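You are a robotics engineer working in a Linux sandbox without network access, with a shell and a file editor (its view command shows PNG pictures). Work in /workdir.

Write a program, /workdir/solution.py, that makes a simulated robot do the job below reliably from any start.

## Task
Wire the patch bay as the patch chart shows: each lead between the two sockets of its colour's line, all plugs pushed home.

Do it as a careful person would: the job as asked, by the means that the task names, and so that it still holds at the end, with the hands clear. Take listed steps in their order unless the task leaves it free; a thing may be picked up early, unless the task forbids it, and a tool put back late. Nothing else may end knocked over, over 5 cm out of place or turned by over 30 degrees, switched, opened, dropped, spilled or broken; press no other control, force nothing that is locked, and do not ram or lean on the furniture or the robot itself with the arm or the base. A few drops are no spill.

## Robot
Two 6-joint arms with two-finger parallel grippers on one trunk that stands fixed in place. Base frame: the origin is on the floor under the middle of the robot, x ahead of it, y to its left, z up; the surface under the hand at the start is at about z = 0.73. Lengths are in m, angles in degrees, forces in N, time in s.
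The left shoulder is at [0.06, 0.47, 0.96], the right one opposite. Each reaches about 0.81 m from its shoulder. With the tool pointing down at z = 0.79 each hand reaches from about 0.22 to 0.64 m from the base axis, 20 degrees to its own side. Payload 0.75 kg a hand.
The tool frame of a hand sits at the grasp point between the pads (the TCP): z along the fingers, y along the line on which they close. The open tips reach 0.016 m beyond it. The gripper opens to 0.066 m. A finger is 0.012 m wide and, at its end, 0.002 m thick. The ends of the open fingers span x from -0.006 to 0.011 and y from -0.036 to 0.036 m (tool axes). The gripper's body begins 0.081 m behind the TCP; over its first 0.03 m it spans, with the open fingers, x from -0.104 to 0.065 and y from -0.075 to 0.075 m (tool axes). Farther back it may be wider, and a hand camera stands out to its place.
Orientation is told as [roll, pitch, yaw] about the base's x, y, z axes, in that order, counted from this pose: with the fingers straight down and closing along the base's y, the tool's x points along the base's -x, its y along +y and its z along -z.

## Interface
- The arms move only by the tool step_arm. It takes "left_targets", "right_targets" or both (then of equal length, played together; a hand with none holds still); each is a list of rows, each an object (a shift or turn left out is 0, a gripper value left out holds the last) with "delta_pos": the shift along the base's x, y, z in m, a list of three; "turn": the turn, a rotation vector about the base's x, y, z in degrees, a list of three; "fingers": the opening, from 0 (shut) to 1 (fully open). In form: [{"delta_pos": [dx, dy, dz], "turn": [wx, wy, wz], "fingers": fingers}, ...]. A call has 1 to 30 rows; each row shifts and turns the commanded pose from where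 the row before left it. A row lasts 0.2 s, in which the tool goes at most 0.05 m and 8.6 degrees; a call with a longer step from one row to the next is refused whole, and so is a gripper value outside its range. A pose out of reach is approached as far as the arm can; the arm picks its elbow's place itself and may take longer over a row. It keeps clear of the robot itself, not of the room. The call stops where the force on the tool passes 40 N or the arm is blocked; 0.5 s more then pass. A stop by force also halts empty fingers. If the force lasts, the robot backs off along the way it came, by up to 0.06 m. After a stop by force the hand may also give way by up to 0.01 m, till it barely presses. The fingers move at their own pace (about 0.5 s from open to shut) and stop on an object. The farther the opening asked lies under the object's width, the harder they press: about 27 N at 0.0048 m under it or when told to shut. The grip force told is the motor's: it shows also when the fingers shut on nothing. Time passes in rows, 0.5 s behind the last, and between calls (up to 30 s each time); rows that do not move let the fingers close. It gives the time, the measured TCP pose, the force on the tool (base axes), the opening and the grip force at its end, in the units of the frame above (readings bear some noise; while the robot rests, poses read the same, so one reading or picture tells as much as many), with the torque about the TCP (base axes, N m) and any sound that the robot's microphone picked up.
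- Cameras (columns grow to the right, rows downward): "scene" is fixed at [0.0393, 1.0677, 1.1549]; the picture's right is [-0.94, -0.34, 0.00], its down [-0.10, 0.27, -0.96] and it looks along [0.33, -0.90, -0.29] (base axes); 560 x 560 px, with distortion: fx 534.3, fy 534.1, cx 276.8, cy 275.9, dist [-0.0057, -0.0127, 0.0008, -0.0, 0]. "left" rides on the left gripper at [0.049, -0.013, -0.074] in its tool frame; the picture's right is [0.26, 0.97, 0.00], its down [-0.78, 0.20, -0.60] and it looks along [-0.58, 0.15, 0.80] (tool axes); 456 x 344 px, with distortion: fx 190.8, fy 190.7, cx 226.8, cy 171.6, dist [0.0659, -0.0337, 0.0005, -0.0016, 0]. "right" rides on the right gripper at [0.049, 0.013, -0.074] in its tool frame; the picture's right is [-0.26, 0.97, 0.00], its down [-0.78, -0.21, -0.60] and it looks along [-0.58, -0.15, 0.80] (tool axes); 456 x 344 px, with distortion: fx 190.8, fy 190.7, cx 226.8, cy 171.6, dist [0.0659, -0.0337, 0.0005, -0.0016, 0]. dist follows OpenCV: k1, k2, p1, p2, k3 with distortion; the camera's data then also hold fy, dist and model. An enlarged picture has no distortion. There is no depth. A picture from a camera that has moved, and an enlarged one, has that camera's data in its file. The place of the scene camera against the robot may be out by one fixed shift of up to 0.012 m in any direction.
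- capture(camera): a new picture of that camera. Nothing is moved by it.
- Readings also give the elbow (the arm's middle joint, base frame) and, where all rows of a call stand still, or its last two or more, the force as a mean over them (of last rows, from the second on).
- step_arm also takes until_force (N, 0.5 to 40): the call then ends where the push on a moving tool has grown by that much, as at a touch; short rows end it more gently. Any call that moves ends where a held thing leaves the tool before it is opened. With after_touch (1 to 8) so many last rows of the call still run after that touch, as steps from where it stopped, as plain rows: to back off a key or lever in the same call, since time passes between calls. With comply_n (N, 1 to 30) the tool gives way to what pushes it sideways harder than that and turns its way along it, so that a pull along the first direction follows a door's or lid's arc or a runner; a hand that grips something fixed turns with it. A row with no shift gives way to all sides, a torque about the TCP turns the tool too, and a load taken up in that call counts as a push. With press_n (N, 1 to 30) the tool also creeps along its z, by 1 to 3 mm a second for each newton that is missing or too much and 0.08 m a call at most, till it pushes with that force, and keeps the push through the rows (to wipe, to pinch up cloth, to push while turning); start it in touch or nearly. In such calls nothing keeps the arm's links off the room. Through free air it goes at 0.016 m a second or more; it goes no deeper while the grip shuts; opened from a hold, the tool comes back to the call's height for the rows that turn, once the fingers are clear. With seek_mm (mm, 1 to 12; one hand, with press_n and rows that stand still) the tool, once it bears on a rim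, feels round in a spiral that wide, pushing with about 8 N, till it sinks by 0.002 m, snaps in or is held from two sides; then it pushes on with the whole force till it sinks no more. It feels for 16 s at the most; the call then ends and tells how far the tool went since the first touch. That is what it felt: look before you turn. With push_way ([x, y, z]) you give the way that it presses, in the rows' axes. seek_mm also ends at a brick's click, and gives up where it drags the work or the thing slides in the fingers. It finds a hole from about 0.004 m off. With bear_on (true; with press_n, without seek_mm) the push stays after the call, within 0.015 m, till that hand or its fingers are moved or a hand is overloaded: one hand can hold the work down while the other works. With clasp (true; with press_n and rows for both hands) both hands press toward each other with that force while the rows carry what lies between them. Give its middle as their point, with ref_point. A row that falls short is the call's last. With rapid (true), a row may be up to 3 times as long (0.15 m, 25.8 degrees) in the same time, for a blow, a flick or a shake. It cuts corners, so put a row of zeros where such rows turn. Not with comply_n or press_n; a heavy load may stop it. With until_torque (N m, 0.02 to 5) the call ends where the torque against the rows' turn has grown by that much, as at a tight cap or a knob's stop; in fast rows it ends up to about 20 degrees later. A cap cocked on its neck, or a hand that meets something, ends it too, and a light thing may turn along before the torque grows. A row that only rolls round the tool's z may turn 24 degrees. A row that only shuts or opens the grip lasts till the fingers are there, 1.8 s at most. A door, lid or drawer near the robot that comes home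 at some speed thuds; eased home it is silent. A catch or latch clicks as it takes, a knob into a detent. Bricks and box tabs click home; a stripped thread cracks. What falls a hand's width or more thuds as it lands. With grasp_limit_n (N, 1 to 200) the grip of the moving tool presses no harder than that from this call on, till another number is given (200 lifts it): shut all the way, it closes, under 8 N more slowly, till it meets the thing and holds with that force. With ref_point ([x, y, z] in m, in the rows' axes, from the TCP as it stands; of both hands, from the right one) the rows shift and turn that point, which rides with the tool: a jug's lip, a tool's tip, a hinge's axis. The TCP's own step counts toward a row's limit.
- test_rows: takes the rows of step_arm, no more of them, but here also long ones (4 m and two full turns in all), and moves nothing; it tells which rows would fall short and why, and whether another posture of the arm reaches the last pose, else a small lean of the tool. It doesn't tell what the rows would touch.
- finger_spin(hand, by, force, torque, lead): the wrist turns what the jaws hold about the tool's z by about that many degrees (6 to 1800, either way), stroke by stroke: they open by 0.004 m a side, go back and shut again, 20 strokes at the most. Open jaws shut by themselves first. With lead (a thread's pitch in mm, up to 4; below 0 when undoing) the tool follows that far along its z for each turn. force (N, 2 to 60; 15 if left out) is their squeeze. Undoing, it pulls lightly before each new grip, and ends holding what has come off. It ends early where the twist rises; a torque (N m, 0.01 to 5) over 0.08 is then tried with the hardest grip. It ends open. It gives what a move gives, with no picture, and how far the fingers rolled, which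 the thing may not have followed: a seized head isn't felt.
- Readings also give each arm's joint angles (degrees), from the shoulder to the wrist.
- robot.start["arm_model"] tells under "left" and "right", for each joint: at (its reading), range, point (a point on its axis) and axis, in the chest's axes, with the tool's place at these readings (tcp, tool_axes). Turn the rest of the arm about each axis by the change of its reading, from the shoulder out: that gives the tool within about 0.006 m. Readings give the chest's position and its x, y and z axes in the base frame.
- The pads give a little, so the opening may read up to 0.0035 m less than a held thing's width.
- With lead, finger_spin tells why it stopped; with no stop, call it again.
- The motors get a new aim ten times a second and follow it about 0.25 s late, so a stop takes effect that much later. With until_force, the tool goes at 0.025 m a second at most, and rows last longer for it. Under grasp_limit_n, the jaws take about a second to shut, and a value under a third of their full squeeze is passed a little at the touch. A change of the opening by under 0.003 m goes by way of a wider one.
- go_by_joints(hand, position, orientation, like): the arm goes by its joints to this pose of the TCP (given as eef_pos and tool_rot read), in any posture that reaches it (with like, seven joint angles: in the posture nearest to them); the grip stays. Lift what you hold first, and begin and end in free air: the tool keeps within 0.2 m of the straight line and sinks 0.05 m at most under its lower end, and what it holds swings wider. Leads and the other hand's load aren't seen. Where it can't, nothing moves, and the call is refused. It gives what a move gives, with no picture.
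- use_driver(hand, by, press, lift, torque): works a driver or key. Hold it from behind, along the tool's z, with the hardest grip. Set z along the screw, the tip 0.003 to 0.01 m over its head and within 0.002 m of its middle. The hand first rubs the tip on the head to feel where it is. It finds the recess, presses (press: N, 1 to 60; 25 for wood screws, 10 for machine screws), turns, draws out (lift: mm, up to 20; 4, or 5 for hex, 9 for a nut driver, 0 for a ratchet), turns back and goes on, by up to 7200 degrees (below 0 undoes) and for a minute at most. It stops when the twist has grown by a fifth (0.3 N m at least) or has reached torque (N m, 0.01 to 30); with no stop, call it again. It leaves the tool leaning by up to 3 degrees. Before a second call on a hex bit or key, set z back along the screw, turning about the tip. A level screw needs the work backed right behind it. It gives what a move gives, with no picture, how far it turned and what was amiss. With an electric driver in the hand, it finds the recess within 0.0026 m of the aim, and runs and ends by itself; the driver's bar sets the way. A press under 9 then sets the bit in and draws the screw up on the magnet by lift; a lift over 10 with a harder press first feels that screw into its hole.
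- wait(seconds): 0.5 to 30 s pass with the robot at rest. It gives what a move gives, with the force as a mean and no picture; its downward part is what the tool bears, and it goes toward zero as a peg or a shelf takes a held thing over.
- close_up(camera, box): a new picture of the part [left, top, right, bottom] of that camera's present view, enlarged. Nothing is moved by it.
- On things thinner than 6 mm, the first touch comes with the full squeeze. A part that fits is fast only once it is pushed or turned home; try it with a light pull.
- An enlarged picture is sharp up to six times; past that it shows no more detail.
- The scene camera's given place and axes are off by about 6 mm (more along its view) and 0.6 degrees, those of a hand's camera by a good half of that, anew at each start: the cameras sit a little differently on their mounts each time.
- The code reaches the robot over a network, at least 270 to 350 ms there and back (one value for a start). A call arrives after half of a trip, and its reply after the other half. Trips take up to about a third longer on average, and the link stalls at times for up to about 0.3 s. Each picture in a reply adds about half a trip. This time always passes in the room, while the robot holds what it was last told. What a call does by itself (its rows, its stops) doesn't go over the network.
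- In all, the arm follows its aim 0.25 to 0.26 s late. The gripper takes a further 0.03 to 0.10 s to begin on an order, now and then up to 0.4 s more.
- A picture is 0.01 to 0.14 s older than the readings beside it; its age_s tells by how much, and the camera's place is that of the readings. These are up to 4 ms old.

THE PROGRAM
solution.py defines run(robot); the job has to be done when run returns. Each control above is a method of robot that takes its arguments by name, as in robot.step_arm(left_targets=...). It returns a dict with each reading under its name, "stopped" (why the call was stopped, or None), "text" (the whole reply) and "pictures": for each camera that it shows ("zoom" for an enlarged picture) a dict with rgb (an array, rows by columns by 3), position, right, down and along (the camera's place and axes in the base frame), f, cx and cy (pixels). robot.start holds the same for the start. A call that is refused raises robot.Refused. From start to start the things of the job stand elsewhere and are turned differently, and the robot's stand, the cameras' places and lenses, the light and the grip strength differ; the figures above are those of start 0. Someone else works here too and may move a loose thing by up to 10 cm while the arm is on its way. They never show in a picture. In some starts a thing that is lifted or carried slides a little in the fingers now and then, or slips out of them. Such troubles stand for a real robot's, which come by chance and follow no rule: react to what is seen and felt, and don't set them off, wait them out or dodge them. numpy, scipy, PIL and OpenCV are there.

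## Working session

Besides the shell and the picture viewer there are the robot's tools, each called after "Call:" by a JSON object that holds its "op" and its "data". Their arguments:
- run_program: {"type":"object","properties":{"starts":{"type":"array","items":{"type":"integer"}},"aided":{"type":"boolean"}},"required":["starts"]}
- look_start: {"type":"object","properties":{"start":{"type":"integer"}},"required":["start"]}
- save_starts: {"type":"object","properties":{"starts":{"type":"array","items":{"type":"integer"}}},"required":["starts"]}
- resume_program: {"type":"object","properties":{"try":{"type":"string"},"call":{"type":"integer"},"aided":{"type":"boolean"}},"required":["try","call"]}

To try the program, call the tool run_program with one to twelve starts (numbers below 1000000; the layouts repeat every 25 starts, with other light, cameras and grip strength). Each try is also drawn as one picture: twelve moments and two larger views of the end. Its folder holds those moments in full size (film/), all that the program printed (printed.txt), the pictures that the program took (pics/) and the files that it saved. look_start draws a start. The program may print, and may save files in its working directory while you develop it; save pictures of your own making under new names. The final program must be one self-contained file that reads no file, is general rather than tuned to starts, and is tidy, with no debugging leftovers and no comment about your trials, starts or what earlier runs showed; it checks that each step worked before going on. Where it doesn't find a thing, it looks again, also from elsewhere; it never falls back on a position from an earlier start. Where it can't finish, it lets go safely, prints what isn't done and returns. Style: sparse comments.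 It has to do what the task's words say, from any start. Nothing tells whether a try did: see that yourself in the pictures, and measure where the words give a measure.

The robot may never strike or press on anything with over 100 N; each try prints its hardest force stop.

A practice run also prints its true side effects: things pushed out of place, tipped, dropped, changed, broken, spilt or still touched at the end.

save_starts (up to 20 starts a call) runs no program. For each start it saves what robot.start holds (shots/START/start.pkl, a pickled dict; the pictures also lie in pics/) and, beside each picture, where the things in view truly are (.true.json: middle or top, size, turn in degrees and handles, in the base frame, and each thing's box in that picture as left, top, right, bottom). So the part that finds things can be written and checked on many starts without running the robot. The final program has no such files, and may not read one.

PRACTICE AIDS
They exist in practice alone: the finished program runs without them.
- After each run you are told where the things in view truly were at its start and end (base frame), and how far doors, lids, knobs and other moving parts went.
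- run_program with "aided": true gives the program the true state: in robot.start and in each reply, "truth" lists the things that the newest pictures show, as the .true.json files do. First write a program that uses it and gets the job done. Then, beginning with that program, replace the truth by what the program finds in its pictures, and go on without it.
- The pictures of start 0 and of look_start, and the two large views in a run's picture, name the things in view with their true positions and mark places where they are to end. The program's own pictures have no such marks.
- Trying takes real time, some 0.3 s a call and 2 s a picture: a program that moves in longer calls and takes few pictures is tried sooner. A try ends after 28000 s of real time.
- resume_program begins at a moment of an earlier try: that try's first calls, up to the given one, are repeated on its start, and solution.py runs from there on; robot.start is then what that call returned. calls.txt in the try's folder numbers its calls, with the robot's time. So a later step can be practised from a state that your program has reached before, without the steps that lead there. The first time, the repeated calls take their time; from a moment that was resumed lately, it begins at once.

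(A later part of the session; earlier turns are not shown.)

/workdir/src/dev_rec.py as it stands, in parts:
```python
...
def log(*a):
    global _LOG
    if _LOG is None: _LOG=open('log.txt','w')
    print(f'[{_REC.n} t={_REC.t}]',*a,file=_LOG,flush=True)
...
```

Call:
{"op": "run_program", "data": {"starts": [0,2,9,20,4,13]}}

```text
start 0: the program ran to its end; ended at 399 s after 253 calls; force stops 0; side effects: none; picture: runs/009_start0/film.png
truly, at the start (base frame, m): red patch lead middle [0.402, 0.295, 0.74]; red patch plug middle [0.413, 0.196, 0.737], turned 175.0 degrees; red patch plug middle [0.37, 0.2, 0.737], turned 175.0 degrees; yellow patch lead middle [0.259, -0.247, 0.733]; yellow patch plug middle [0.233, -0.149, 0.737], turned 2.0 degrees; yellow patch plug middle [0.277, -0.148, 0.737], turned 2.0 degrees; green patch lead middle [0.422, 0.383, 0.733]; green patch plug middle [0.466, 0.293, 0.737], turned -166.0 degrees; green patch plug middle [0.424, 0.282, 0.737], turned -166.0 degrees; blue patch lead middle [0.347, -0.229, 0.733]; blue patch plug middle [0.343, -0.128, 0.737], turned -10.0 degrees; blue patch plug middle [0.386, -0.135, 0.737], turned -10.0 degrees; orange patch lead middle [0.318, 0.306, 0.733]; orange patch plug middle [0.314, 0.205, 0.737], turned 165.0 degrees; orange patch plug middle [0.272, 0.216, 0.737], turned 165.0 degrees; white patch lead middle [0.392, 0.105, 0.733]
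truly, at the end (base frame, m): red patch lead middle [0.343, 0.131, 0.745]; red patch plug middle [0.422, 0.202, 0.737], turned -60.0 degrees; red patch plug middle [0.45, 0.114, 0.766], turned -90.0 degrees; yellow patch lead middle [0.259, -0.247, 0.733]; yellow patch plug middle [0.233, -0.149, 0.737], turned 2.0 degrees; yellow patch plug middle [0.277, -0.148, 0.737], turned 2.0 degrees; green patch lead middle [0.327, 0.082, 0.749]; green patch plug middle [0.35, 0.206, 0.737], turned -25.0 degrees; green patch plug middle [0.45, 0.048, 0.766], turned -90.0 degrees; blue patch lead middle [0.347, -0.229, 0.733]; blue patch plug middle [0.343, -0.128, 0.737], turned -10.0 degrees; blue patch plug middle [0.386, -0.135, 0.737], turned -10.0 degrees; orange patch lead middle [0.318, 0.3, 0.733]; orange patch plug middle [0.314, 0.193, 0.737], turned 168.0 degrees; orange patch plug middle [0.271, 0.216, 0.737], turned 167.0 degrees; white patch lead middle [0.349, 0.092, 0.745]

start 2: the program ran to its end; ended at 381 s after 234 calls; force stops 0; side effects: none; picture: runs/009_start2/film.png
truly, at the start (base frame, m): red patch lead middle [0.402, 0.135, 0.733]; red patch plug middle [0.435, 0.039, 0.737], turned -174.0 degrees; red patch plug middle [0.391, 0.034, 0.737], turned -174.0 degrees; yellow patch lead middle [0.305, -0.378, 0.733]; yellow patch plug middle [0.288, -0.278, 0.737], turned -3.0 degrees; yellow patch plug middle [0.332, -0.281, 0.737], turned -3.0 degrees; green patch lead middle [0.498, 0.228, 0.733]; green patch plug middle [0.509, 0.127, 0.737], turned 174.0 degrees; green patch plug middle [0.465, 0.132, 0.737], turned 174.0 degrees; blue patch lead middle [0.468, -0.301, 0.733]; blue patch plug middle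 [0.407, -0.22, 0.737], turned 24.0 degrees; blue patch plug middle [0.447, -0.202, 0.737], turned 24.0 degrees; orange patch lead middle [0.277, 0.196, 0.733]; orange patch plug middle [0.336, 0.114, 0.737], turned -157.0 degrees; orange patch plug middle [0.295, 0.097, 0.737], turned -157.0 degrees; white patch lead middle [0.325, 0.05, 0.733]
truly, at the end (base frame, m): red patch lead middle [0.383, -0.031, 0.746]; red patch plug middle [0.46, 0.037, 0.737], turned -63.0 degrees; red patch plug middle [0.491, -0.042, 0.766], turned -89.0 degrees; yellow patch lead middle [0.305, -0.378, 0.733]; yellow patch plug middle [0.288, -0.278, 0.737], turned -3.0 degrees; yellow patch plug middle [0.332, -0.281, 0.737], turned -3.0 degrees; green patch lead middle [0.498, 0.228, 0.733]; green patch plug middle [0.509, 0.127, 0.737], turned 174.0 degrees; green patch plug middle [0.465, 0.132, 0.737], turned 174.0 degrees; blue patch lead middle [0.366, -0.024, 0.745]; blue patch plug middle [0.491, -0.009, 0.766], turned -89.0 degrees; blue patch plug middle [0.396, -0.132, 0.737], turned -142.0 degrees; orange patch plug middle [0.335, 0.113, 0.737], turned -158.0 degrees; orange patch plug middle [0.3, 0.099, 0.74], turned -154.0 degrees; white patch lead middle [0.383, -0.058, 0.744]; white patch plug middle [0.462, -0.026, 0.737], turned -75.0 degrees

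start 9: the program ran to its end; ended at 385 s after 240 calls; force stops 0; side effects: none; picture: runs/009_start9/film.png
truly, at the start (base frame, m): red patch lead middle [0.41, 0.264, 0.733]; red patch plug middle [0.436, 0.166, 0.737], turned -178.0 degrees; red patch plug middle [0.392, 0.165, 0.737], turned -178.0 degrees; yellow patch lead middle [0.311, -0.323, 0.733]; yellow patch plug middle [0.287, -0.225, 0.737], turned 1.0 degrees; yellow patch plug middle [0.331, -0.224, 0.737], turned 1.0 degrees; green patch lead middle [0.501, 0.283, 0.733]; green patch plug middle [0.516, 0.183, 0.737], turned 176.0 degrees; green patch plug middle [0.472, 0.186, 0.737], turned 176.0 degrees; blue patch lead middle [0.395, -0.323, 0.733]; blue patch plug middle [0.364, -0.227, 0.737], turned 5.0 degrees; blue patch plug middle [0.408, -0.223, 0.737], turned 5.0 degrees; orange patch lead middle [0.281, 0.247, 0.733]; orange patch plug middle [0.336, 0.163, 0.737], turned -159.0 degrees; orange patch plug middle [0.295, 0.147, 0.737], turned -159.0 degrees; white patch lead middle [0.365, -0.002, 0.733]
truly, at the end (base frame, m): red patch lead middle [0.366, 0.03, 0.743]; red patch plug middle [0.432, 0.123, 0.737], turned -50.0 degrees; red patch plug middle [0.476, 0.003, 0.766], turned -90.0 degrees; yellow patch lead middle [0.314, -0.317, 0.733]; yellow patch plug middle [0.287, -0.225, 0.737], turned 1.0 degrees; yellow patch plug middle [0.335, -0.212, 0.737], turned -1.0 degrees; green patch lead middle [0.501, 0.283, 0.733]; green patch plug middle [0.516, 0.183, 0.737], turned 176.0 degrees; green patch plug middle [0.472, 0.186, 0.737], turned 176.0 degrees; blue patch lead middle [0.38, -0.31, 0.733]; blue patch plug middle [0.366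, -0.211, 0.737], turned -4.0 degrees; blue patch plug middle [0.401, -0.212, 0.737], turned -2.0 degrees; orange patch lead middle [0.287, 0.235, 0.733]; orange patch plug middle [0.323, 0.134, 0.737], turned -169.0 degrees; orange patch plug middle [0.295, 0.146, 0.737], turned -157.0 degrees; white patch lead middle [0.349, -0.028, 0.745]

start 20: the program ran to its end; ended at 409 s after 246 calls; force stops 1, the hardest at 40 N; side effects: none; picture: runs/009_start20/film.png
truly, at the start (base frame, m): red patch lead middle [0.452, 0.362, 0.737]; red patch plug middle [0.454, 0.265, 0.738], turned 8.0 degrees; red patch plug middle [0.385, 0.299, 0.737], turned -53.0 degrees; yellow patch lead middle [0.331, -0.328, 0.733]; yellow patch plug middle [0.314, -0.227, 0.737], turned -1.0 degrees; yellow patch plug middle [0.356, -0.231, 0.737], turned -2.0 degrees; green patch lead middle [0.42, 0.219, 0.733]; green patch plug middle [0.412, 0.155, 0.737], turned -163.0 degrees; green patch plug middle [0.37, 0.142, 0.737], turned -163.0 degrees; blue patch lead middle [0.434, -0.309, 0.737]; blue patch plug middle [0.421, -0.213, 0.737], turned -166.0 degrees; blue patch plug middle [0.463, -0.22, 0.739], turned 155.0 degrees; orange patch lead middle [0.341, 0.341, 0.733]; orange patch plug middle [0.34, 0.239, 0.737], turned 168.0 degrees; orange patch plug middle [0.297, 0.25, 0.737], turned 166.0 degrees; white patch lead middle [0.353, 0.001, 0.733]
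truly, at the end (base frame, m): red patch lead middle [0.383, 0.077, 0.758]; red patch plug middle [0.481, 0.064, 0.766], turned 87.0 degrees; red patch plug middle [0.429, 0.001, 0.74], turned 19.0 degrees; yellow patch lead middle [0.331, -0.328, 0.733]; yellow patch plug middle [0.314, -0.227, 0.737], turned -1.0 degrees; yellow patch plug middle [0.356, -0.231, 0.737], turned -2.0 degrees; green patch lead middle [0.4, 0.044, 0.775]; green patch plug middle [0.476, -0.002, 0.766], turned -94.0 degrees; green patch plug middle [0.338, 0.1, 0.737], turned 170.0 degrees; blue patch lead middle [0.434, -0.309, 0.737]; blue patch plug middle [0.421, -0.213, 0.737], turned -166.0 degrees; blue patch plug middle [0.463, -0.22, 0.739], turned 155.0 degrees; orange patch lead middle [0.341, 0.341, 0.733]; orange patch plug middle [0.34, 0.239, 0.737], turned 168.0 degrees; orange patch plug middle [0.297, 0.25, 0.737], turned 166.0 degrees; white patch lead middle [0.387, 0.049, 0.742]

start 4: the program ran to its end; ended at 394 s after 241 calls; force stops 2, the hardest at 40 N; side effects: none; picture: runs/009_start4/film.png
truly, at the start (base frame, m): red patch lead middle [0.387, 0.393, 0.733]; red patch plug middle [0.438, 0.305, 0.737], turned -163.0 degrees; red patch plug middle [0.396, 0.292, 0.737], turned -163.0 degrees; yellow patch lead middle [0.306, -0.303, 0.733]; yellow patch plug middle [0.299, -0.202, 0.737], turned -9.0 degrees; yellow patch plug middle [0.343, -0.208, 0.737], turned -9.0 degrees; green patch lead middle [0.501, 0.377, 0.733]; green patch plug middle [0.522, 0.278, 0.737], turned 180.0 degrees; green patch plug middle [0.479, 0.278, 0.737], turned -180.0 degrees; blue patch lead middle [0.403, -0.229, 0.733]; blue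 patch plug middle [0.39, -0.129, 0.737], turned -5.0 degrees; blue patch plug middle [0.433, -0.132, 0.737], turned -5.0 degrees; orange patch lead middle [0.293, 0.373, 0.733]; orange patch plug middle [0.346, 0.287, 0.737], turned -161.0 degrees; orange patch plug middle [0.304, 0.272, 0.737], turned -161.0 degrees; white patch lead middle [0.363, 0.227, 0.733]
truly, at the end (base frame, m): red patch lead middle [0.385, 0.388, 0.733]; red patch plug middle [0.406, 0.292, 0.737], turned -180.0 degrees; red patch plug middle [0.391, 0.29, 0.737], turned -165.0 degrees; yellow patch lead middle [0.306, -0.303, 0.733]; yellow patch plug middle [0.299, -0.202, 0.737], turned -9.0 degrees; yellow patch plug middle [0.343, -0.208, 0.737], turned -9.0 degrees; green patch lead middle [0.365, 0.066, 0.744]; green patch plug middle [0.375, 0.186, 0.737], turned -22.0 degrees; green patch plug middle [0.491, 0.049, 0.766], turned -93.0 degrees; blue patch lead middle [0.403, -0.229, 0.733]; blue patch plug middle [0.39, -0.129, 0.737], turned -5.0 degrees; blue patch plug middle [0.433, -0.132, 0.737], turned -5.0 degrees; orange patch lead middle [0.293, 0.373, 0.733]; orange patch plug middle [0.345, 0.287, 0.737], turned -161.0 degrees; orange patch plug middle [0.304, 0.272, 0.737], turned -161.0 degrees; white patch lead middle [0.383, 0.096, 0.748]

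start 13: the program ran to its end; ended at 403 s after 250 calls; force stops 0; side effects: none; picture: runs/009_start13/film.png
truly, at the start (base frame, m): red patch lead middle [0.416, 0.243, 0.733]; red patch plug middle [0.445, 0.146, 0.737], turned -176.0 degrees; red patch plug middle [0.402, 0.143, 0.737], turned -176.0 degrees; yellow patch lead middle [0.3, -0.33, 0.733]; yellow patch plug middle [0.288, -0.23, 0.737], turned -6.0 degrees; yellow patch plug middle [0.331, -0.234, 0.737], turned -6.0 degrees; green patch lead middle [0.489, 0.353, 0.733]; green patch plug middle [0.521, 0.258, 0.737], turned -174.0 degrees; green patch plug middle [0.477, 0.253, 0.737], turned -174.0 degrees; blue patch lead middle [0.448, -0.281, 0.733]; blue patch plug middle [0.389, -0.199, 0.737], turned 23.0 degrees; blue patch plug middle [0.429, -0.181, 0.737], turned 23.0 degrees; orange patch lead middle [0.404, 0.365, 0.733]; orange patch plug middle [0.413, 0.264, 0.737], turned 172.0 degrees; orange patch plug middle [0.371, 0.27, 0.737], turned 173.0 degrees; white patch lead middle [0.378, 0.106, 0.733]
truly, at the end (base frame, m): red patch lead middle [0.373, 0.053, 0.751]; red patch plug middle [0.451, 0.1, 0.737], turned -80.0 degrees; red patch plug middle [0.483, 0.055, 0.766], turned -87.0 degrees; yellow patch lead middle [0.3, -0.33, 0.733]; yellow patch plug middle [0.288, -0.23, 0.737], turned -6.0 degrees; yellow patch plug middle [0.331, -0.234, 0.737], turned -6.0 degrees; green patch lead middle [0.371, 0.054, 0.747]; green patch plug middle [0.384, 0.198, 0.737], turned -13.0 degrees; green patch plug middle [0.486, -0.011, 0.766], turned -87.0 degrees; blue patch lead middle [0.448, -0.281, 0.733]; blue patch plug middle [0.389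, -0.199, 0.737], turned 23.0 degrees; blue patch plug middle [0.429, -0.181, 0.737], turned 23.0 degrees; orange patch lead middle [0.379, 0.136, 0.734]; orange patch plug middle [0.335, 0.036, 0.737], turned 143.0 degrees; orange patch plug middle [0.258, 0.159, 0.737], turned 82.0 degrees; white patch lead middle [0.395, 0.025, 0.741]
```

```bash
cd /workdir; sed -n '/=====/,$p' runs/009_start0/log.txt | cut -c1-170 | head -150
```

```text
[55 t=93.1] ===== red left 10 0
[57 t=97.1] hover [-1.5 -0.5  0. ] 0.7500000000000142 0.88209283
[59 t=98.9] hover [-0.75  0.25  0.  ] -0.7500000000000142 0.83253497
[60 t=101.5] down [ 0.27 -0.02  1.17]
[61 t=102.7] shut [-0.54 -0.77 -0.53]
[64 t=110.3] standoff   tip [-12.63  -0.51  -1.5 ] body [-1.13 -1.54] F [-5.79  6.2   2.6 ] lag [-0.21  0.19 -0.03  0.16 -0.18 -0.44] open 0.0123
[65 t=110.3] held 0.91 [ 3.3   0.13 12.22] 21.5 -0.4
[65 t=110.3] hole [-0.48 -1.08] 0.99
[66 t=112.2] near0      tip [-2.83  0.1  -1.26] body [-0.12 -1.42] F [-6.89  6.71  3.  ] lag [-0.27  0.25 -0.18  0.34  0.05 -0.44] open 0.0123
[67 t=113.2] near0      tip [-1.16 -1.26  0.07] body [-1.39  0.05] F [-3.6  2.4 -1.4] lag [-0.25 -0.58  0.14 -0.07 -0.16 -0.  ] open 0.0123
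[68 t=115.5] POKE0      tip [ 4.64 -0.14  0.55] body [-0.28  0.54] F [-6.39  7.51  2.3 ] lag [-0.25  0.54 -0.19 -0.01 -0.13 -0.09] open 0.0123
[69 t=116.9] CONFIRM    tip [ 8.12 -0.02  0.15] body [-0.26  0.22] F [-7.29  7.11  2.8 ] lag [-0.28  0.52 -0.19 -0.12 -0.2  -0.14] open 0.0123
[71 t=118.8] standoff   tip [-12.44  -1.48  -0.6 ] body [-1.39 -0.52] F [ 6.89 -7.41 -5.1 ] lag [ 0.27 -0.58  0.4  -0.21 -0.32  0.46] open 0.0123
[72 t=118.8] held 0.85 [ 3.08  0.1  12.45] 21.3 -0.4
[72 t=118.8] hole [-0.35 -1.08] 0.99
[73 t=120.7] near1      tip [-5.62  2.43 -0.48] body [ 2.36 -0.52] F [-5.   5.3  1.3] lag [-0.27  0.58 -0.4   0.27  0.2  -0.45] open 0.0123
[74 t=123.0] POKE1      tip [ 2.66 -0.34  0.54] body [-0.38  0.66] F [-7.59  7.61  1.3 ] lag [-0.5   0.56 -0.14 -0.28 -0.26  0.03] open 0.0123
[75 t=124.5] CONFIRM    tip [ 8.27 -0.35  0.45] body [-0.57  0.55] F [-6.69  7.01  1.5 ] lag [-0.26  0.51 -0.08 -0.27 -0.29  0.04] open 0.0123
[77 t=126.5] standoff   tip [-12.96  -2.38   0.19] body [-2.41  0.13] F [ 7.49 -6.81 -5.6 ] lag [ 0.27 -0.58  0.4  -0.05 -0.17  0.05] open 0.0123
[78 t=126.5] held 0.91 [ 3.11  0.13 12.29] 21.3 -0.2
[78 t=126.5] hole [-0.28 -1.08] 1.0
[79 t=128.3] near2      tip [-3.36 -0.64  2.4 ] body [-0.78  2.14] F [-5.79  6.3   2.9 ] lag [-0.27  0.58 -0.4   0.3   0.17 -0.44] open 0.0123
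[80 t=129.3] near2      tip [-2.68  0.97 -0.19] body [ 0.84 -0.03] F [-6.1   5.81  2.2 ] lag [-0.12  0.58 -0.4  -0.25  0.16  0.13] open 0.0123
[81 t=134.2] POKE2      tip [5.22 0.05 0.2 ] body [0.01 0.22] F [ 3.8 -4.1 -3.8] lag [-0.21 -0.77  0.84 -0.12 -0.51  0.21] open 0.0123
[82 t=135.6] CONFIRM    tip [ 8.17 -0.02  0.48] body [-0.18  0.48] F [-6.59  6.11  1.8 ] lag [-0.26  0.62 -0.35 -0.01  0.01 -0.17] open 0.0123
[84 t=137.5] standoff   tip [-12.27   0.01  -2.47] body [ 0.16 -2.2 ] F [ 6.99 -7.91 -5.2 ] lag [ 0.27 -0.58  0.4  -0.41 -0.09  0.78] open 0.0123
[85 t=137.5] held 0.89 [ 3.23  0.06 12.43] 21.4 -0.2
[85 t=137.5] hole [-0.43 -1.  ] 1.0
[86 t=139.5] near0      tip [-5.18 -1.01  2.16] body [-0.81  2.02] F [-4.1  3.8  1.7] lag [-0.27  0.58 -0.4   0.14 -0.08 -0.1 ] open 0.0123
[87 t=140.6] near0      tip [-3.46 -0.11 -0.26] body [-0.03 -0.32] F [-5.49  6.4   2.9 ] lag [-0.27  0.58 -0.4   0.23  0.15 -0.24] open 0.0123
[88 t=142.8] POKE0      tip [ 5.29 -0.17  0.16] body [-0.38  0.1 ] F [-7.59  7.11  2.  ] lag [-0.25  0.38  0.01  0.14 -0.26 -0.25] open 0.0123
[89 t=144.3] CONFIRM    tip [ 8.36 -0.13  0.06] body [-0.36  0.08] F [-5.8  5.4  2.2] lag [-0.31  0.44 -0.09  0.02 -0.3  -0.24] open 0.0123
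[90 t=145.7] standoff   tip [-13.15  -0.4   -1.56] body [-0.41 -1.29] F [ 7.19 -7.81 -5.1 ] lag [ 0.27 -0.58  0.4  -0.42 -0.49  0.61] open 0.0123
[91 t=145.7] held 0.9 [ 3.    0.03 12.76] 21.2 -0.2
[91 t=145.7] hole [-0.8  -1.15] 1.0
[92 t=147.6] near1      tip [-4.41  0.47  1.88] body [0.26 1.81] F [-5.79  7.1   2.3 ] lag [-0.27  0.58 -0.28  0.02 -0.23 -0.31] open 0.0123
[93 t=148.6] near1      tip [-2.64  1.65  0.85] body [1.45 0.79] F [-7.1   5.91  1.8 ] lag [-0.27  0.58 -0.4   0.12 -0.03 -0.34] open 0.0123
[94 t=150.9] POKE1      tip [3.01 0.48 0.22] body [0.39 0.15] F [-7.19  6.61  3.1 ] lag [-0.41  0.68 -0.59  0.13  0.35 -0.46] open 0.0123
[95 t=152.4] CONFIRM    tip [8.22 0.38 0.11] body [0.2  0.05] F [-6.79  6.11  2.5 ] lag [-0.2   0.68 -0.62  0.14  0.39 -0.39] open 0.0123
[96 t=153.8] standoff   tip [-13.34  -0.16  -2.72] body [-0.04 -2.45] F [ 7.69 -7.51 -5.4 ] lag [ 0.27 -0.58  0.4  -0.4   0.16  0.61] open 0.0123
[97 t=153.8] held 0.89 [ 2.92  0.15 12.54] 21.2 -0.1
[97 t=153.8] hole [-0.5  -0.95] 0.99
[98 t=155.7] near2      tip [-4.67 -2.19  2.26] body [-2.2   2.31] F [-6.39  7.11  2.1 ] lag [-0.27  0.58 -0.1  -0.3  -0.25  0.17] open 0.0123
[99 t=156.7] near2      tip [-2.52 -2.09  1.31] body [-2.    1.27] F [-0.2  0.3  2.4] lag [-0.27  0.58  0.33 -0.26  0.17  0.11] open 0.0123
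[100 t=161.6] POKE2      tip [ 4.97  0.03 -0.11] body [-0.11 -0.27] F [ 5.09 -8.   -4.  ] lag [-0.29 -0.74  0.58  0.33 -0.14 -0.49] open 0.0123
[101 t=163.2] CONFIRM    tip [ 8.28 -0.08 -0.13] body [-0.15 -0.14] F [-6.99  7.31  3.5 ] lag [-0.21  0.59 -0.46  0.02  0.27 -0.12] open 0.0123
[102 t=164.9] push F0    tip [10.39 -0.19 -0.23] body [-0.22 -0.24] F [-10.29   8.31   6.9 ] lag [-0.55  0.82 -0.94  0.25  0.31 -0.6 ] open 0.0123
[103 t=166.5] push F4    tip [16.76  0.18 -0.05] body [0.21 0.03] F [-11.9    4.91   0.5 ] lag [-1.68  0.3  -0.52 -0.69 -0.05  0.4 ] open 0.0123
[104 t=168.1] push F4    tip [19.07  0.07 -0.15] body [-0.41  0.23] F [-16.19   8.91   6.8 ] lag [-2.08  0.4  -0.53 -1.08 -0.82 -0.15] open 0.0123
[105 t=169.9] push F8    tip [24.94  0.25 -0.38] body [ 0.29 -0.3 ] F [-15.99   6.11   1.8 ] lag [-3.27  0.01 -0.57 -1.69 -0.63  0.59] open 0.0123
[106 t=171.5]    step_arm None ['heard: snap']
[106 t=171.5] push F8    tip [29.79 -0.1  -0.17] body [-0.19 -0.18] F [-19.89   7.22   4.2 ] lag [-3.42  0.04 -0.67 -1.5  -0.68  0.19] open 0.0123
[108 t=173.7] unloaded   tip [29.61 -0.14  0.14] body [-0.26  0.14] F [-5.49  6.1   3.7 ] lag [-0.07 -0.04  0.12  0.05 -0.2  -0.19] open 0.0123
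[109 t=174.9] opened     tip [30.41 -0.11  0.53] body [-0.15  0.53] F [-5.69  6.1   1.6 ] lag [ 0.02 -0.05  0.24 -0.05 -0.24  0.09] open 0.0224
[112 t=179.9] ===== white left 10 0
[114 t=183.7] hover [-0.5  -1.75  0.  ] 0.75 0.8185235
[116 t=185.7] hover [0.25 0.25 0.  ] 0.0 0.7990384
[117 t=188.3] down [-1.38 -2.42  2.63]
[118 t=189.5] shut [-1.58 -2.36  0.88]
[121 t=196.0] standoff   tip [-14.72  -0.24  -1.37] body [-0.74 -1.21] F [-5.89  7.6   2.3 ] lag [-0.21  0.57 -0.4  -0.1   0.09 -0.3 ] open 0.0123
[122 t=196.0] held 0.9 [ 7.05 -0.16 10.87] 20.4 -0.2
[122 t=196.0] hole [-0.35 -0.9 ] 1.0
[123 t=198.0] near1      tip [-3.79  1.86 -0.23] body [ 1.59 -0.12] F [-6.69  7.91  3.1 ] lag [-0.27  0.58 -0.4  -0.11  0.08 -0.1 ] open 0.0123
[124 t=200.2] POKE1      tip [ 0.67 -0.09 -0.89] body [-0.33 -0.63] F [-8.49  9.01  3.6 ] lag [-0.6   0.52 -0.34 -0.36 -0.17 -0.38] open 0.0123
[125 t=201.8] again      tip [ 2.72 -0.53  0.88] body [-0.68  0.98] F [-6.19  6.11  2.1 ] lag [-0.37  0.64 -0.46 -0.17  0.08 -0.21] open 0.0123
[126 t=203.2] CONFIRM    tip [ 6.18 -0.65  0.25] body [-0.83  0.35] F [-8.29  8.71  4.5 ] lag [-0.39  0.79 -0.7  -0.19  0.3  -0.33] open 0.0123
[128 t=205.3] standoff   tip [-14.8   -1.29  -4.3 ] body [-1.15 -4.08] F [ 6.89 -9.61 -5.3 ] lag [ 0.25 -0.58  0.4  -0.13 -0.02  0.19] open 0.0123
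[129 t=205.3] held 0.92 [ 7.22 -0.14 10.52] 20.5 -0.0
[129 t=205.3] hole [-0.55 -0.65] 1.0
[130 t=207.3] near2      tip [-4.61 -0.03  1.21] body [-0.31  1.22] F [-5.59  6.8   1.8 ] lag [-0.27  0.58 -0.4  -0.02 -0.01 -0.31] open 0.0123
[131 t=208.3] near2      tip [-2.21 -0.63  2.49] body [-0.86  2.41] F [-6.59  7.31  2.7 ] lag [-0.27  0.58 -0.4  -0.03  0.07 -0.25] open 0.0123
[132 t=213.2] POKE2      tip [ 2.5  -0.36 -0.11] body [-0.39 -0.08] F [ 4.39 -6.9  -1.3 ] lag [-0.48 -0.61  0.45  0.02 -0.35 -0.22] open 0.0123
[133 t=214.8] again      tip [ 4.01 -0.38  0.21] body [-0.31  0.01] F [-4.8  5.8  2.5] lag [-0.39  0.5  -0.46  0.44  0.24 -0.38] open 0.0123
[134 t=216.3] CONFIRM    tip [ 7.8  -0.57  0.02] body [-0.77 -0.21] F [-7.09  8.21  2.1 ] lag [-0.4   0.59 -0.56  0.47  0.35 -0.82] open 0.0123
[136 t=218.2] standoff   tip [-13.44   0.3   -3.19] body [ 0.31 -3.06] F [ 7.19 -9.31 -5.2 ] lag [ 0.27 -0.58  0.34 -0.02  0.09  0.13] open 0.0123
[137 t=218.2] held 0.89 [ 7.18 -0.03 10.75] 19.6 0.2
[137 t=218.2] hole [-0.5 -0.7] 1.0
[138 t=220.2] near0      tip [-4.88 -2.27  2.66] body [-2.09  2.5 ] F [-5.99  7.8   2.9 ] lag [-0.27  0.58 -0.4   0.07  0.16 -0.06] open 0.0123
[139 t=221.3] near0      tip [-2.39  0.05  0.47] body [-0.05  0.4 ] F [-6.19  7.31  2.2 ] lag [-0.27  0.58 -0.4   0.12  0.14 -0.22] open 0.0123
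[140 t=223.6] POKE0      tip [ 0.58 -0.49 -0.57] body [-0.62 -0.39] F [-9.89  9.91  3.9 ] lag [-0.62  0.64 -0.55 -0.05 -0.24 -0.41] open 0.0123
[141 t=225.3] again      tip [ 0.74 -0.66 -0.28] body [-0.47 -0.01] F [-9.49  8.81  3.4 ] lag [-0.56  0.54 -0.46 -0.29 -0.18  0.21] open 0.0123
[142 t=226.9] again      tip [ 0.96 -0.58 -0.2 ] body [-0.39 -0.01] F [-7.59  6.51  3.9 ] lag [-0.61  0.44 -0.34 -0.16 -0.18  0.07] open 0.0123
[144 t=228.6] standoff   tip [-13.59  -1.63  -2.46] body [-1.61 -2.35] F [  6.89 -10.01  -4.3 ] lag [ 0.27 -0.58  0.4  -0.08 -0.25  0.15] open 0.0123
[145 t=228.6] held 0.85 [ 7.01 -0.09 11.  ] 19.1 0.2
[145 t=228.6] hole [-0.7 -0.5] 1.0
[146 t=230.6] near1      tip [-5.28  2.34  0.17] body [2.32 0.03] F [-5.4  5.9  0.4] lag [-0.27  0.58 -0.4   0.41  0.13 -0.45] open 0.0123
[147 t=232.9] POKE1      tip [2.69 0.09 0.69] body [0.01 0.6 ] F [-7.39  8.01  1.8 ] lag [-0.54  0.61 -0.34  0.21 -0.08 -0.48] open 0.0123
[148 t=234.4] CONFIRM    tip [ 8.19 -0.01  0.58] body [-0.19  0.5 ] F [-6.69  7.51  2.4 ] lag [-0.32  0.59 -0.33  0.21 -0.05 -0.39] open 0.0123
[149 t=235.9] standoff   tip [-12.78  -1.25   0.46] body [-1.35  0.45] F [ 7.59 -9.41 -5.1 ] lag [ 0.27 -0.58  0.4  -0.06 -0.26  0.08] open 0.0123
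[150 t=235.9] held 0.88 [ 7.13  0.05 10.9 ] 19.7 0.2
[150 t=235.9] hole [-0.5  -0.55] 1.0
[151 t=237.8] near2      tip [-3.14 -0.47  2.62] body [-0.6   2.55] F [-5.3  5.1  2.5] lag [-0.22  0.58 -0.27 -0.14 -0.17 -0.04] open 0.0123
[152 t=238.8] near2      tip [-2.38 -0.06  1.1 ] body [-0.24  1.03] F [-4.69  6.3   2.9 ] lag [-0.25  0.58 -0.4  -0.05  0.15 -0.27] open 0.0123
[153 t=243.8] POKE2      tip [ 2.11 -0.19 -1.01] body [-0.11 -0.97] F [ 3.79 -8.3  -2.  ] lag [-0.45 -0.57  0.16  0.03  0.04 -0.19] open 0.0123
[154 t=245.3] again      tip [ 2.49  0.1  -0.46] body [ 0.02 -0.27] F [-7.39  6.71  2.6 ] lag [-0.37  0.41 -0.38 -0.16 -0.07 -0.07] open 0.0123
[155 t=247.0] again      tip [ 3.48  0.16 -0.5 ] body [ 0.19 -0.38] F [-7.09  7.51  1.8 ] lag [-0.26  0.36 -0.44 -0.07  0.22  0.04] open 0.0123
[156 t=248.4] CONFIRM    tip [ 7.2  -0.27 -0.81] body [-0.46 -0.78] F [-7.89  6.91  2.8 ] lag [-0.36  0.51 -0.42  0.06  0.11 -0.41] open 0.0123
[157 t=249.9] standoff   tip [-14.33  -0.3   -3.6 ] body [-0.28 -3.23] F [ 7.69 -8.51 -5.6 ] lag [ 0.27 -0.58  0.4  -0.38 -0.25  0.44] open 0.0123
[158 t=249.9] held 0.82 [ 6.92 -0.09 11.21] 17.4 0.1
[158 t=249.9] hole [-0.55 -0.8 ] 1.0
[159 t=251.8] near0      tip [-3.99 -0.79  2.15] body [-0.63  2.04] F [-6.39  7.01  2.4 ] lag [-0.27  0.58 -0.4   0.07  0.09  0.1 ] open 0.0123
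[160 t=252.9] near0      tip [-2.42  0.51 -0.35] body [ 0.62 -0.36] F [-5.19  7.    2.3 ] lag [-0.23  0.58 -0.4   0.1   0.15  0.08] open 0.0123
[161 t=255.2] POKE0      tip [ 1.58 -0.99  0.3 ] body [-1.19  0.34] F [-9.69  8.91  4.1 ] lag [-0.57  0.68 -0.5   0.06 -0.08 -0.58] open 0.0123
[162 t=256.8] again      tip [ 1.76 -0.94  0.2 ] body [-0.93  0.33] F [-7.59  8.21  4.1 ] lag [-0.58  0.56 -0.17 -0.15 -0.35 -0.1 ] open 0.0123
[163 t=258.4] again      tip [ 1.67 -0.66  0.12] body [-0.42  0.02] F [-3.3  2.2  2.7] lag [-0.65  0.67 -0.51  0.17  0.19 -0.23] open 0.0123
[164 t=259.8] CONFIRM    tip [ 1.75 -1.23 -0.97] body [-1.4  -0.76] F [-12.29  11.81   6.2 ] lag [-0.92  0.77 -0.89  0.05 -0.13 -0.88] open 0.0123
[165 t=261.1] standoff   tip [-14.05  -2.42  -3.68] body [-2.18 -3.53] F [ 7.09 -9.21 -5.2 ] lag [ 0.23 -0.58  0.4  -0.11 -0.12  0.3 ] open 0.0123
[166 t=261.1] held 0.78 [ 7.05 -0.11 10.81] 15.0 0.5
[166 t=261.1] hole [-0.7  -1.05] 1.0
[167 t=263.5] near1      tip [-3.64  1.38  3.78] body [1.18 3.72] F [-7.09  7.41  1.7 ] lag [-0.27  0.58 -0.4  -0.01 -0.19 -0.12] open 0.0123
[168 t=264.5] near1      tip [-3.02  1.84  0.39] body [1.62 0.5 ] F [-6.39  7.31  2.  ] lag [-0.26  0.58 -0.4  -0.2  -0.15 -0.13] open 0.0123
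[169 t=266.8] POKE1      tip [-0.56  1.19 -0.89] body [ 1.23 -0.6 ] F [-9.09  7.91  3.3 ] lag [-0.62  0.78 -0.86 -0.19 -0.05 -0.17] open 0.0123
[170 t=268.4] again      tip [-0.22  0.02 -0.16] body [-0.05  0.12] F [-8.99  8.91  3.9 ] lag [-0.52  0.85 -1.05 -0.08 -0.03 -0.28] open 0.0123
[171 t=270.0] again      tip [ 0.29 -0.06 -0.12] body [-0.32  0.23] F [-10.29   9.41   3.8 ] lag [-0.5   0.67 -0.68 -0.15 -0.37 -0.38] open 0.0123
[172 t=271.3] standoff   tip [-15.24   1.23  -4.58] body [ 1.35 -4.36] F [ 8.19 -9.21 -4.9 ] lag [ 0.27 -0.58 -0.07 -0.03  0.21  0.17] open 0.0123
[173 t=271.3] held 0.9 [ 7.46 -0.06 10.75] 16.7 0.5
[173 t=271.3] hole [-0.35 -0.7 ] 1.0
[174 t=273.3] near2      tip [-4.76  1.46 -0.87] body [ 1.48 -0.71] F [-3.   2.6 -1.1] lag [-0.22  0.03 -0.4  -0.13 -0.12  0.16] open 0.0123
[175 t=278.1] POKE2      tip [ 2.8  -0.19  0.28] body [-0.17  0.19] F [  7.49 -10.01  -4.5 ] lag [-0.47 -0.5   0.27  0.23 -0.13 -0.36] open 0.0123
[176 t=279.6] CONFIRM    tip [ 6.17 -0.22  0.53] body [-0.59  0.58] F [-8.49  8.01  1.4 ] lag [-0.5   0.66 -0.4   0.11 -0.27 -0.71] open 0.0123
[177 t=281.2] push F0    tip [ 8.78 -0.26  0.13] body [-0.66  0.18] F [-8.79  8.81  2.2 ] lag [-0.59  0.61 -0.4   0.2  -0.35 -0.88] open 0.0123
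[178 t=282.8] push F0    tip [ 9.68 -0.4  -0.26] body [-0.39  0.04] F [-6.3   5.31  4.  ] lag [-0.62  0.69 -0.5  -0.26 -0.46 -0.39] open 0.0123
[179 t=284.4] push F4    tip [14.26  0.12  0.23] body [0.25 0.29] F [-9.9   4.21 -1.2 ] lag [-1.95  0.44 -0.6  -1.06 -0.27  0.32] open 0.0123
[180 t=286.0] push F4    tip [16.98  0.27 -0.01] body [0.28 0.22] F [-14.99   8.21   0.3 ] lag [-2.06  0.52 -0.69 -1.23 -0.57  0.33] open 0.0123
[181 t=287.6] push F4    tip [17.74  0.05  0.2 ] body [0.01 0.35] F [-16.59  10.61   4.2 ] lag [-2.27  0.62 -0.82 -1.14 -0.82  0.06] open 0.0123
[182 t=289.3] push F8    tip [20.71  0.11  0.12] body [0.08 0.11] F [-15.1    2.51  -0.2 ] lag [-3.81  0.34 -0.95 -1.73 -0.81  0.28] open 0.0123
[183 t=291.0] push F8    tip [24.32  0.08  0.57] body [-0.17  0.38] F [-18.29   6.82   0.5 ] lag [-3.75  0.53 -1.32 -1.63 -0.2  -0.18] open 0.0123
[184 t=292.6]    step_arm None ['heard: snap']
[184 t=292.6] push F8    tip [27.53  0.36  0.59] body [0.39 0.5 ] F [-18.69   7.52   0.7 ] lag [-3.76  0.66 -1.5  -1.57 -0.17 -0.05] open 0.0123
[186 t=294.8] unloaded   tip [27.64  0.16  0.99] body [0.19 0.9 ] F [-1.   1.6 -3.3] lag [ 0.02  0.21 -0.24  0.06  0.21 -0.02] open 0.0123
[187 t=296.0] opened     tip [26.83  0.66  0.55] body [0.56 0.62] F [-0.8  2.3 -1. ] lag [-0.02  0.15 -0.15 -0.04 -0.12 -0.09] open 0.0223
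[190 t=301.1] purple no direct way
[190 t=301.1] blue no direct way
[190 t=301.1] ===== green left 0 0
[192 t=305.0] hover [-2.    0.75  0.  ] -1.7500000000000995 0.8583539
[194 t=306.9] hover [-0.5  0.5  0. ] -0.75 0.81082225
[195 t=309.4] down [ 0.93 -0.17 -0.45]
[196 t=310.6] shut [ 1.44  0.08 -0.94]
[199 t=319.1] standoff   tip [-14.04  -3.36  -0.17] body [-3.43 -0.39] F [-5.39  7.1   3.3 ] lag [-0.27  0.19  0.21  0.24 -0.27 -0.25] open 0.0118
[200 t=319.1] held 0.89 [ 3.46 -0.14 11.64] 22.6 0.1
[200 t=319.1] hole [-0.4  -0.35] 1.0
[201 t=321.2] near2      tip [-2.2  -1.97  1.02] body [-2.12  0.92] F [-6.39  8.21  2.7 ] lag [-0.22  0.23  0.24 -0.04 -0.14 -0.06] open 0.0118
[202 t=322.2] near2      tip [-1.11 -1.49  0.99] body [-1.22  1.01] F [ 0.7 -1.4 -2. ] lag [-0.2  -0.58  0.4  -0.22 -0.28  0.51] open 0.0118
[203 t=327.2] POKE2      tip [ 3.24 -0.76 -0.82] body [-0.62 -0.73] F [ 3.5 -6.  -2.1] lag [-0.33 -0.68  0.47 -0.21 -0.03  0.22] open 0.0118
[204 t=328.6] CONFIRM    tip [ 7.07 -0.81 -0.4 ] body [-0.88 -0.31] F [-6.79 10.51  4.2 ] lag [-0.41  0.41 -0.1  -0.08 -0.29 -0.06] open 0.0118
[206 t=330.5] standoff   tip [-14.46  -1.02  -5.55] body [-0.8 -5.1] F [  7.19 -10.11  -6.  ] lag [ 0.27 -0.58  0.4  -0.42 -0.47  0.7 ] open 0.0118
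[207 t=330.5] held 0.89 [ 3.1  -0.06 12.14] 20.8 0.3
[207 t=330.5] hole [-0.55 -0.3 ] 1.0
[208 t=332.6] near0      tip [-6.12  2.23 -2.15] body [ 2.14 -2.12] F [-2.   1.4 -4.4] lag [-0.27  0.02 -0.4   0.28  0.3  -0.44] open 0.0118
[209 t=333.7] near0      tip [-2.   -0.13  1.34] body [-0.23  1.09] F [-4.   5.3 -0.3] lag [-0.27  0.58 -0.4   0.31  0.42 -0.43] open 0.0118
```

```bash
cd /workdir && cat > t33.py <<'E'
import re,glob,numpy as np
res={0:[],1:[],2:[]}; stuck=[]
for f in sorted(glob.glob('runs/009_*/log.txt')):
    print(f); cur=None; line=''
    for l in open(f):
        m=re.match(r'\[(\d+) t=([\d.]+)\] (.*)',l)
        if not m: print(l.rstrip()); continue
        t=m[3]
        if t.startswith('====='): print('  ',line); line=f'[{m[1]}] '+t[6:]+': '
        if t.startswith(('down','shut','empty','lost')): line+=re.sub(' +',' ',t)+' '
        if 'step_arm' in t: line+=' <'+t.strip()[9:40]+f'@{m[1]}> '
        k=re.match(r'(POKE\d|again|CONFIRM|push F\d+|opened)\s+tip \[([^\]]*)\]',t)
        if k:
            v=np.array(k[2].split(),float)
            if k[1].startswith('POKE'): line+=f' |{k[1][4]}:{v[0]:.1f}'; cur=[v[0]]; res[int(k[1][4])].append(cur)
            elif k[1]=='again': line+=f' a{v[0]:.1f}'; cur.append(v[0])
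            elif k[1]=='CONFIRM': line+=f' c{v[0]:.1f}'; cur.append(v[0]+100)
            elif k[1]=='opened': line+=f' HOME? {v[0]:.1f}'
            else: line+=f' {k[1][5:]}:{v[0]:.0f}'
    print('  ',line)
for v,r in res.items(): print(v,len(r),'first',sum(len(c)==2 and c[-1]>104.5 for c in r),'finally',sum(c[-1]>104.5 for c in r))
E
python3 t33.py
```

```text
runs/009_start0/log.txt
   
   [55] red left 10 0: down [ 0.27 -0.02 1.17] shut [-0.54 -0.77 -0.53]  |0:4.6 c8.1 |1:2.7 c8.3 |2:5.2 c8.2 |0:5.3 c8.4 |1:3.0 c8.2 |2:5.0 c8.3 F0:10 F4:17 F4:19 F8:25 <None ['heard: snap']@106>  F8:30 HOME? 30.4
   [112] white left 10 0: down [-1.38 -2.42 2.63] shut [-1.58 -2.36 0.88]  |1:0.7 a2.7 c6.2 |2:2.5 a4.0 c7.8 |0:0.6 a0.7 a1.0 |1:2.7 c8.2 |2:2.1 a2.5 a3.5 c7.2 |0:1.6 a1.8 a1.7 c1.8 |1:-0.6 a-0.2 a0.3 |2:2.8 c6.2 F0:9 F0:10 F4:14 F4:17 F4:18 F8:21 F8:24 <None ['heard: snap']@184>  F8:28 HOME? 26.8
   [190] green left 0 0: down [ 0.93 -0.17 -0.45] shut [ 1.44 0.08 -0.94]  |2:3.2 c7.1 |0:-0.7 a-0.8 a3.6 c7.5 |1:5.0 c9.1 |2:1.3 a1.8 a2.0 c2.1 |0:4.5 c7.5 |1:2.4 a3.5 c7.6 F0:10 F4:16 F4:18 F8:23 F8:26 <None ['heard: snap']@247>  F8:29 HOME? 28.8
runs/009_start13/log.txt
   
   [59] red left 0 0: down [ 0.62 -0.64 3.3 ] shut [ 0.8 -0.84 2.19]  |0:2.8 c7.3 |1:0.3 a2.7 c6.3 |2:1.2 a1.4 a2.5 c8.2 |0:4.2 c8.5 |1:-0.1 a2.1 a5.1 c8.0 |2:6.2 c8.7 F0:10 F4:16 F4:17 F8:19 <None ['heard: snap']@114>  F12:29 HOME? 29.1
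   [120] white left 0 0: down [0.49 0.5 0.09] shut [-2.2 -0.45 0.06]  |1:5.0 c9.1 |2:-0.6 a2.0 a2.2 c4.9 |0:1.4 a1.3 a1.4 |1:-0.6 a1.5 a2.4 c2.5 |2:5.4 c8.2 |0:4.5 c8.4 F0:11 F4:17 F4:18 F8:24 <None ['heard: snap']@177>  F8:29 HOME? 28.4
   [183] green left 0 -10: down [ 0.17 0.13 -0.6 ] shut [ 1.55 -0.09 -0.71]  |2:0.7 a0.4 a0.3 |0:1.2 a1.0 a0.9 |1:0.3 a1.2 a3.6 c4.2 |2:6.9 c9.1 |0:0.5 a1.3 a1.6 c2.8 |1:1.9 a4.1 c6.9 F0:10 F0:11 F4:17 F4:18 F8:22 F8:27 <None ['heard: snap']@244>  F8:29 HOME? 29.4
runs/009_start2/log.txt
   
   [53] red left 0 -20: down [-0.84 -0.41 0.2 ] shut [ 0.04 -1.24 0.08]  |0:2.2 a0.9 a0.1 |1:-0.0 a3.4 c9.5 |2:6.3 c8.7 |0:3.3 c7.1 |1:0.8 a3.9 c7.3 |2:6.0 c9.0 F0:11 F4:12 F8:19 F8:25 <None ['heard: snap']@107>  F8:30 HOME? 31.0
   [113] white right 0 0: down [0.89 0.87 1.97] shut [-2.95 1.47 1.81]  |1:3.7 c8.4 |2:0.4 a3.0 c7.0 |0:-0.9 a-0.7 a1.0 |1:4.9 c7.3 |2:4.6 c8.0 |0:0.1 a2.1 a2.8 c6.8 F0:8 F4:9 F8:15 F8:17 <None ['heard: snap']@168>  F12:28 HOME? 29.2
   [174] blue right -10 0: down [-1.96 -0.65 1.27] shut [-1.22 -0.73 0.16]  |2:3.4 c7.3 |0:0.1 a0.5 a1.1 |1:-0.8 a-0.9 a-1.0 |2:5.5 c8.7 |0:1.3 a3.8 c8.2 |1:3.5 c8.8 F0:11 F4:16 F4:18 F8:23 <None ['heard: snap']@228>  F8:29 HOME? 29.0
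runs/009_start20/log.txt
   
   [57] red left 0 0: down [ 1.46 -0.32 0.08] shut [ 1.25 -0.52 -0.21]  |0:3.6 c8.0 |1:4.1 c9.3 |2:3.6 c5.9 |0:4.2 c9.3 |1:3.9 c9.2 |2:0.2 a2.9 c4.4 |0:4.3 c8.3 F0:11 F0:12 F4:17 F4:19 F8:22 F8:25 F8:28 <None ['heard: snap']@117>  F8:30 HOME? 30.8
   [123] white left 0 0: down [-2.58 -0.17 5.81] shut [-2.17 0.1 4.22]  |1:1.7 a3.2 c8.0 |2:4.9 c7.3 |0:0.9 a0.9 a1.5 c8.2 |1:-0.9 a-0.8 a-0.6 |2:2.2 a3.2 c4.5 |0:1.0 a1.4 a4.2 c8.0 F0:9 F4:11 F8:14 F8:19 F8:26 <stopped in row 4 (left hand): t@181>  F8:28 HOME? 28.9
   [187] green left 0 0: down [-0.02 -0.71 -0.21] shut [-0.05 -1.98 -0.22]  |2:1.3 a1.3 a0.2 |0:4.2 c8.0 |1:-0.8 a-1.0 a0.2 |2:5.0 c8.5 |0:-0.1 a-0.1 a-0.0 |1:3.6 c8.4 F0:10 F4:16 F4:18 F8:19 <None ['heard: snap']@240>  F12:30 HOME? 28.5
runs/009_start4/log.txt
   
   [53] red left 0 0: down [-0.29 0.01 1.22]  <stopped in row 1 (left hand): t@59> shut [-0.34 -0.42 1.14]  |0:5.3 c8.8 |1:5.4 c9.4 |2:5.0 c9.6 |0:4.1 c7.8 |1:3.4 c8.2 |2:2.2 a3.2 c7.0 F0:12 F0:16 F0:21 F0:26 F0:30 F0:32 F4:37 F4:37 F8:38 F12:37 F16:38 F20:42 F20:42 <stopped in row 4 (left hand): t@113>  F24:42 HOME? 41.9
   [119] white left 0 0: down [-1.12 -0.72 0.93] shut [ 0.89 -1.33 1.12]  |1:5.5 c6.6 |2:3.8 c4.5 |0:4.7 c7.2 |1:4.0 c4.3 |2:5.6 c8.2 |0:3.8 c6.9 F0:10 F0:13 F4:16 F4:19 F4:21 F8:23 F12:27 F12:29 <None ['heard: snap']@172>  F16:33 HOME? 33.3
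   [178] green left 0 0: down [-0.32 -2.13 1.77] shut [ 0.02 -2.22 1.79]  |2:3.8 c9.0 |0:3.3 c3.6 |1:3.1 c6.4 |2:3.5 c3.7 |0:4.3 c5.6 |1:3.9 c4.3 |2:3.8 c8.8 F0:14 F0:16 F4:21 F4:22 F8:24 F12:31 <None ['heard: snap']@235>  F12:34 HOME? 34.4
runs/009_start9/log.txt
   
   [55] red left 0 0: down [0.35 0.08 0.12] shut [-0.18 -0.2 0.12]  |0:5.9 c8.4 |1:0.2 a1.8 a1.9 c4.2 |2:7.2 c9.2 |0:1.8 a1.9 a2.5 c9.1 |1:2.6 c7.3 |2:3.1 c6.4 F0:9 F0:10 F4:17 F4:18 F8:22 F8:24 F8:27 <None ['heard: snap']@113>  F12:30 HOME? 29.5
   [119] white right 0 0: down [-1.88 -1.86 -0.75] shut [ 0.11 -2.27 -0.66]  |1:4.1 c8.0 |2:2.8 c5.9 |0:0.3 a0.3 a2.5 c7.7 |1:0.5 a3.0 c6.4 |2:5.0 c7.8 |0:-0.4 a0.5 a3.2 c6.9 F0:9 F0:10 F4:16 F4:17 F8:22 F8:26 <None ['heard: snap']@176>  F8:29 HOME? 28.2
   [182] purple right 0 0: down [1.08 0.45 0.72] shut [0.59 0.99 0.24]  |2:5.0 c7.5 |0:4.8 c8.8 |1:1.5 a3.2 c6.6 |2:5.5 c7.8 |0:4.0 c7.1 |1:4.6 c9.1 F0:11 F4:17 F4:19 F8:25 <None ['heard: snap']@234>  F8:30 HOME? 29.5
0 37 first 19 finally 27
1 37 first 18 finally 28
2 38 first 25 finally 32
```

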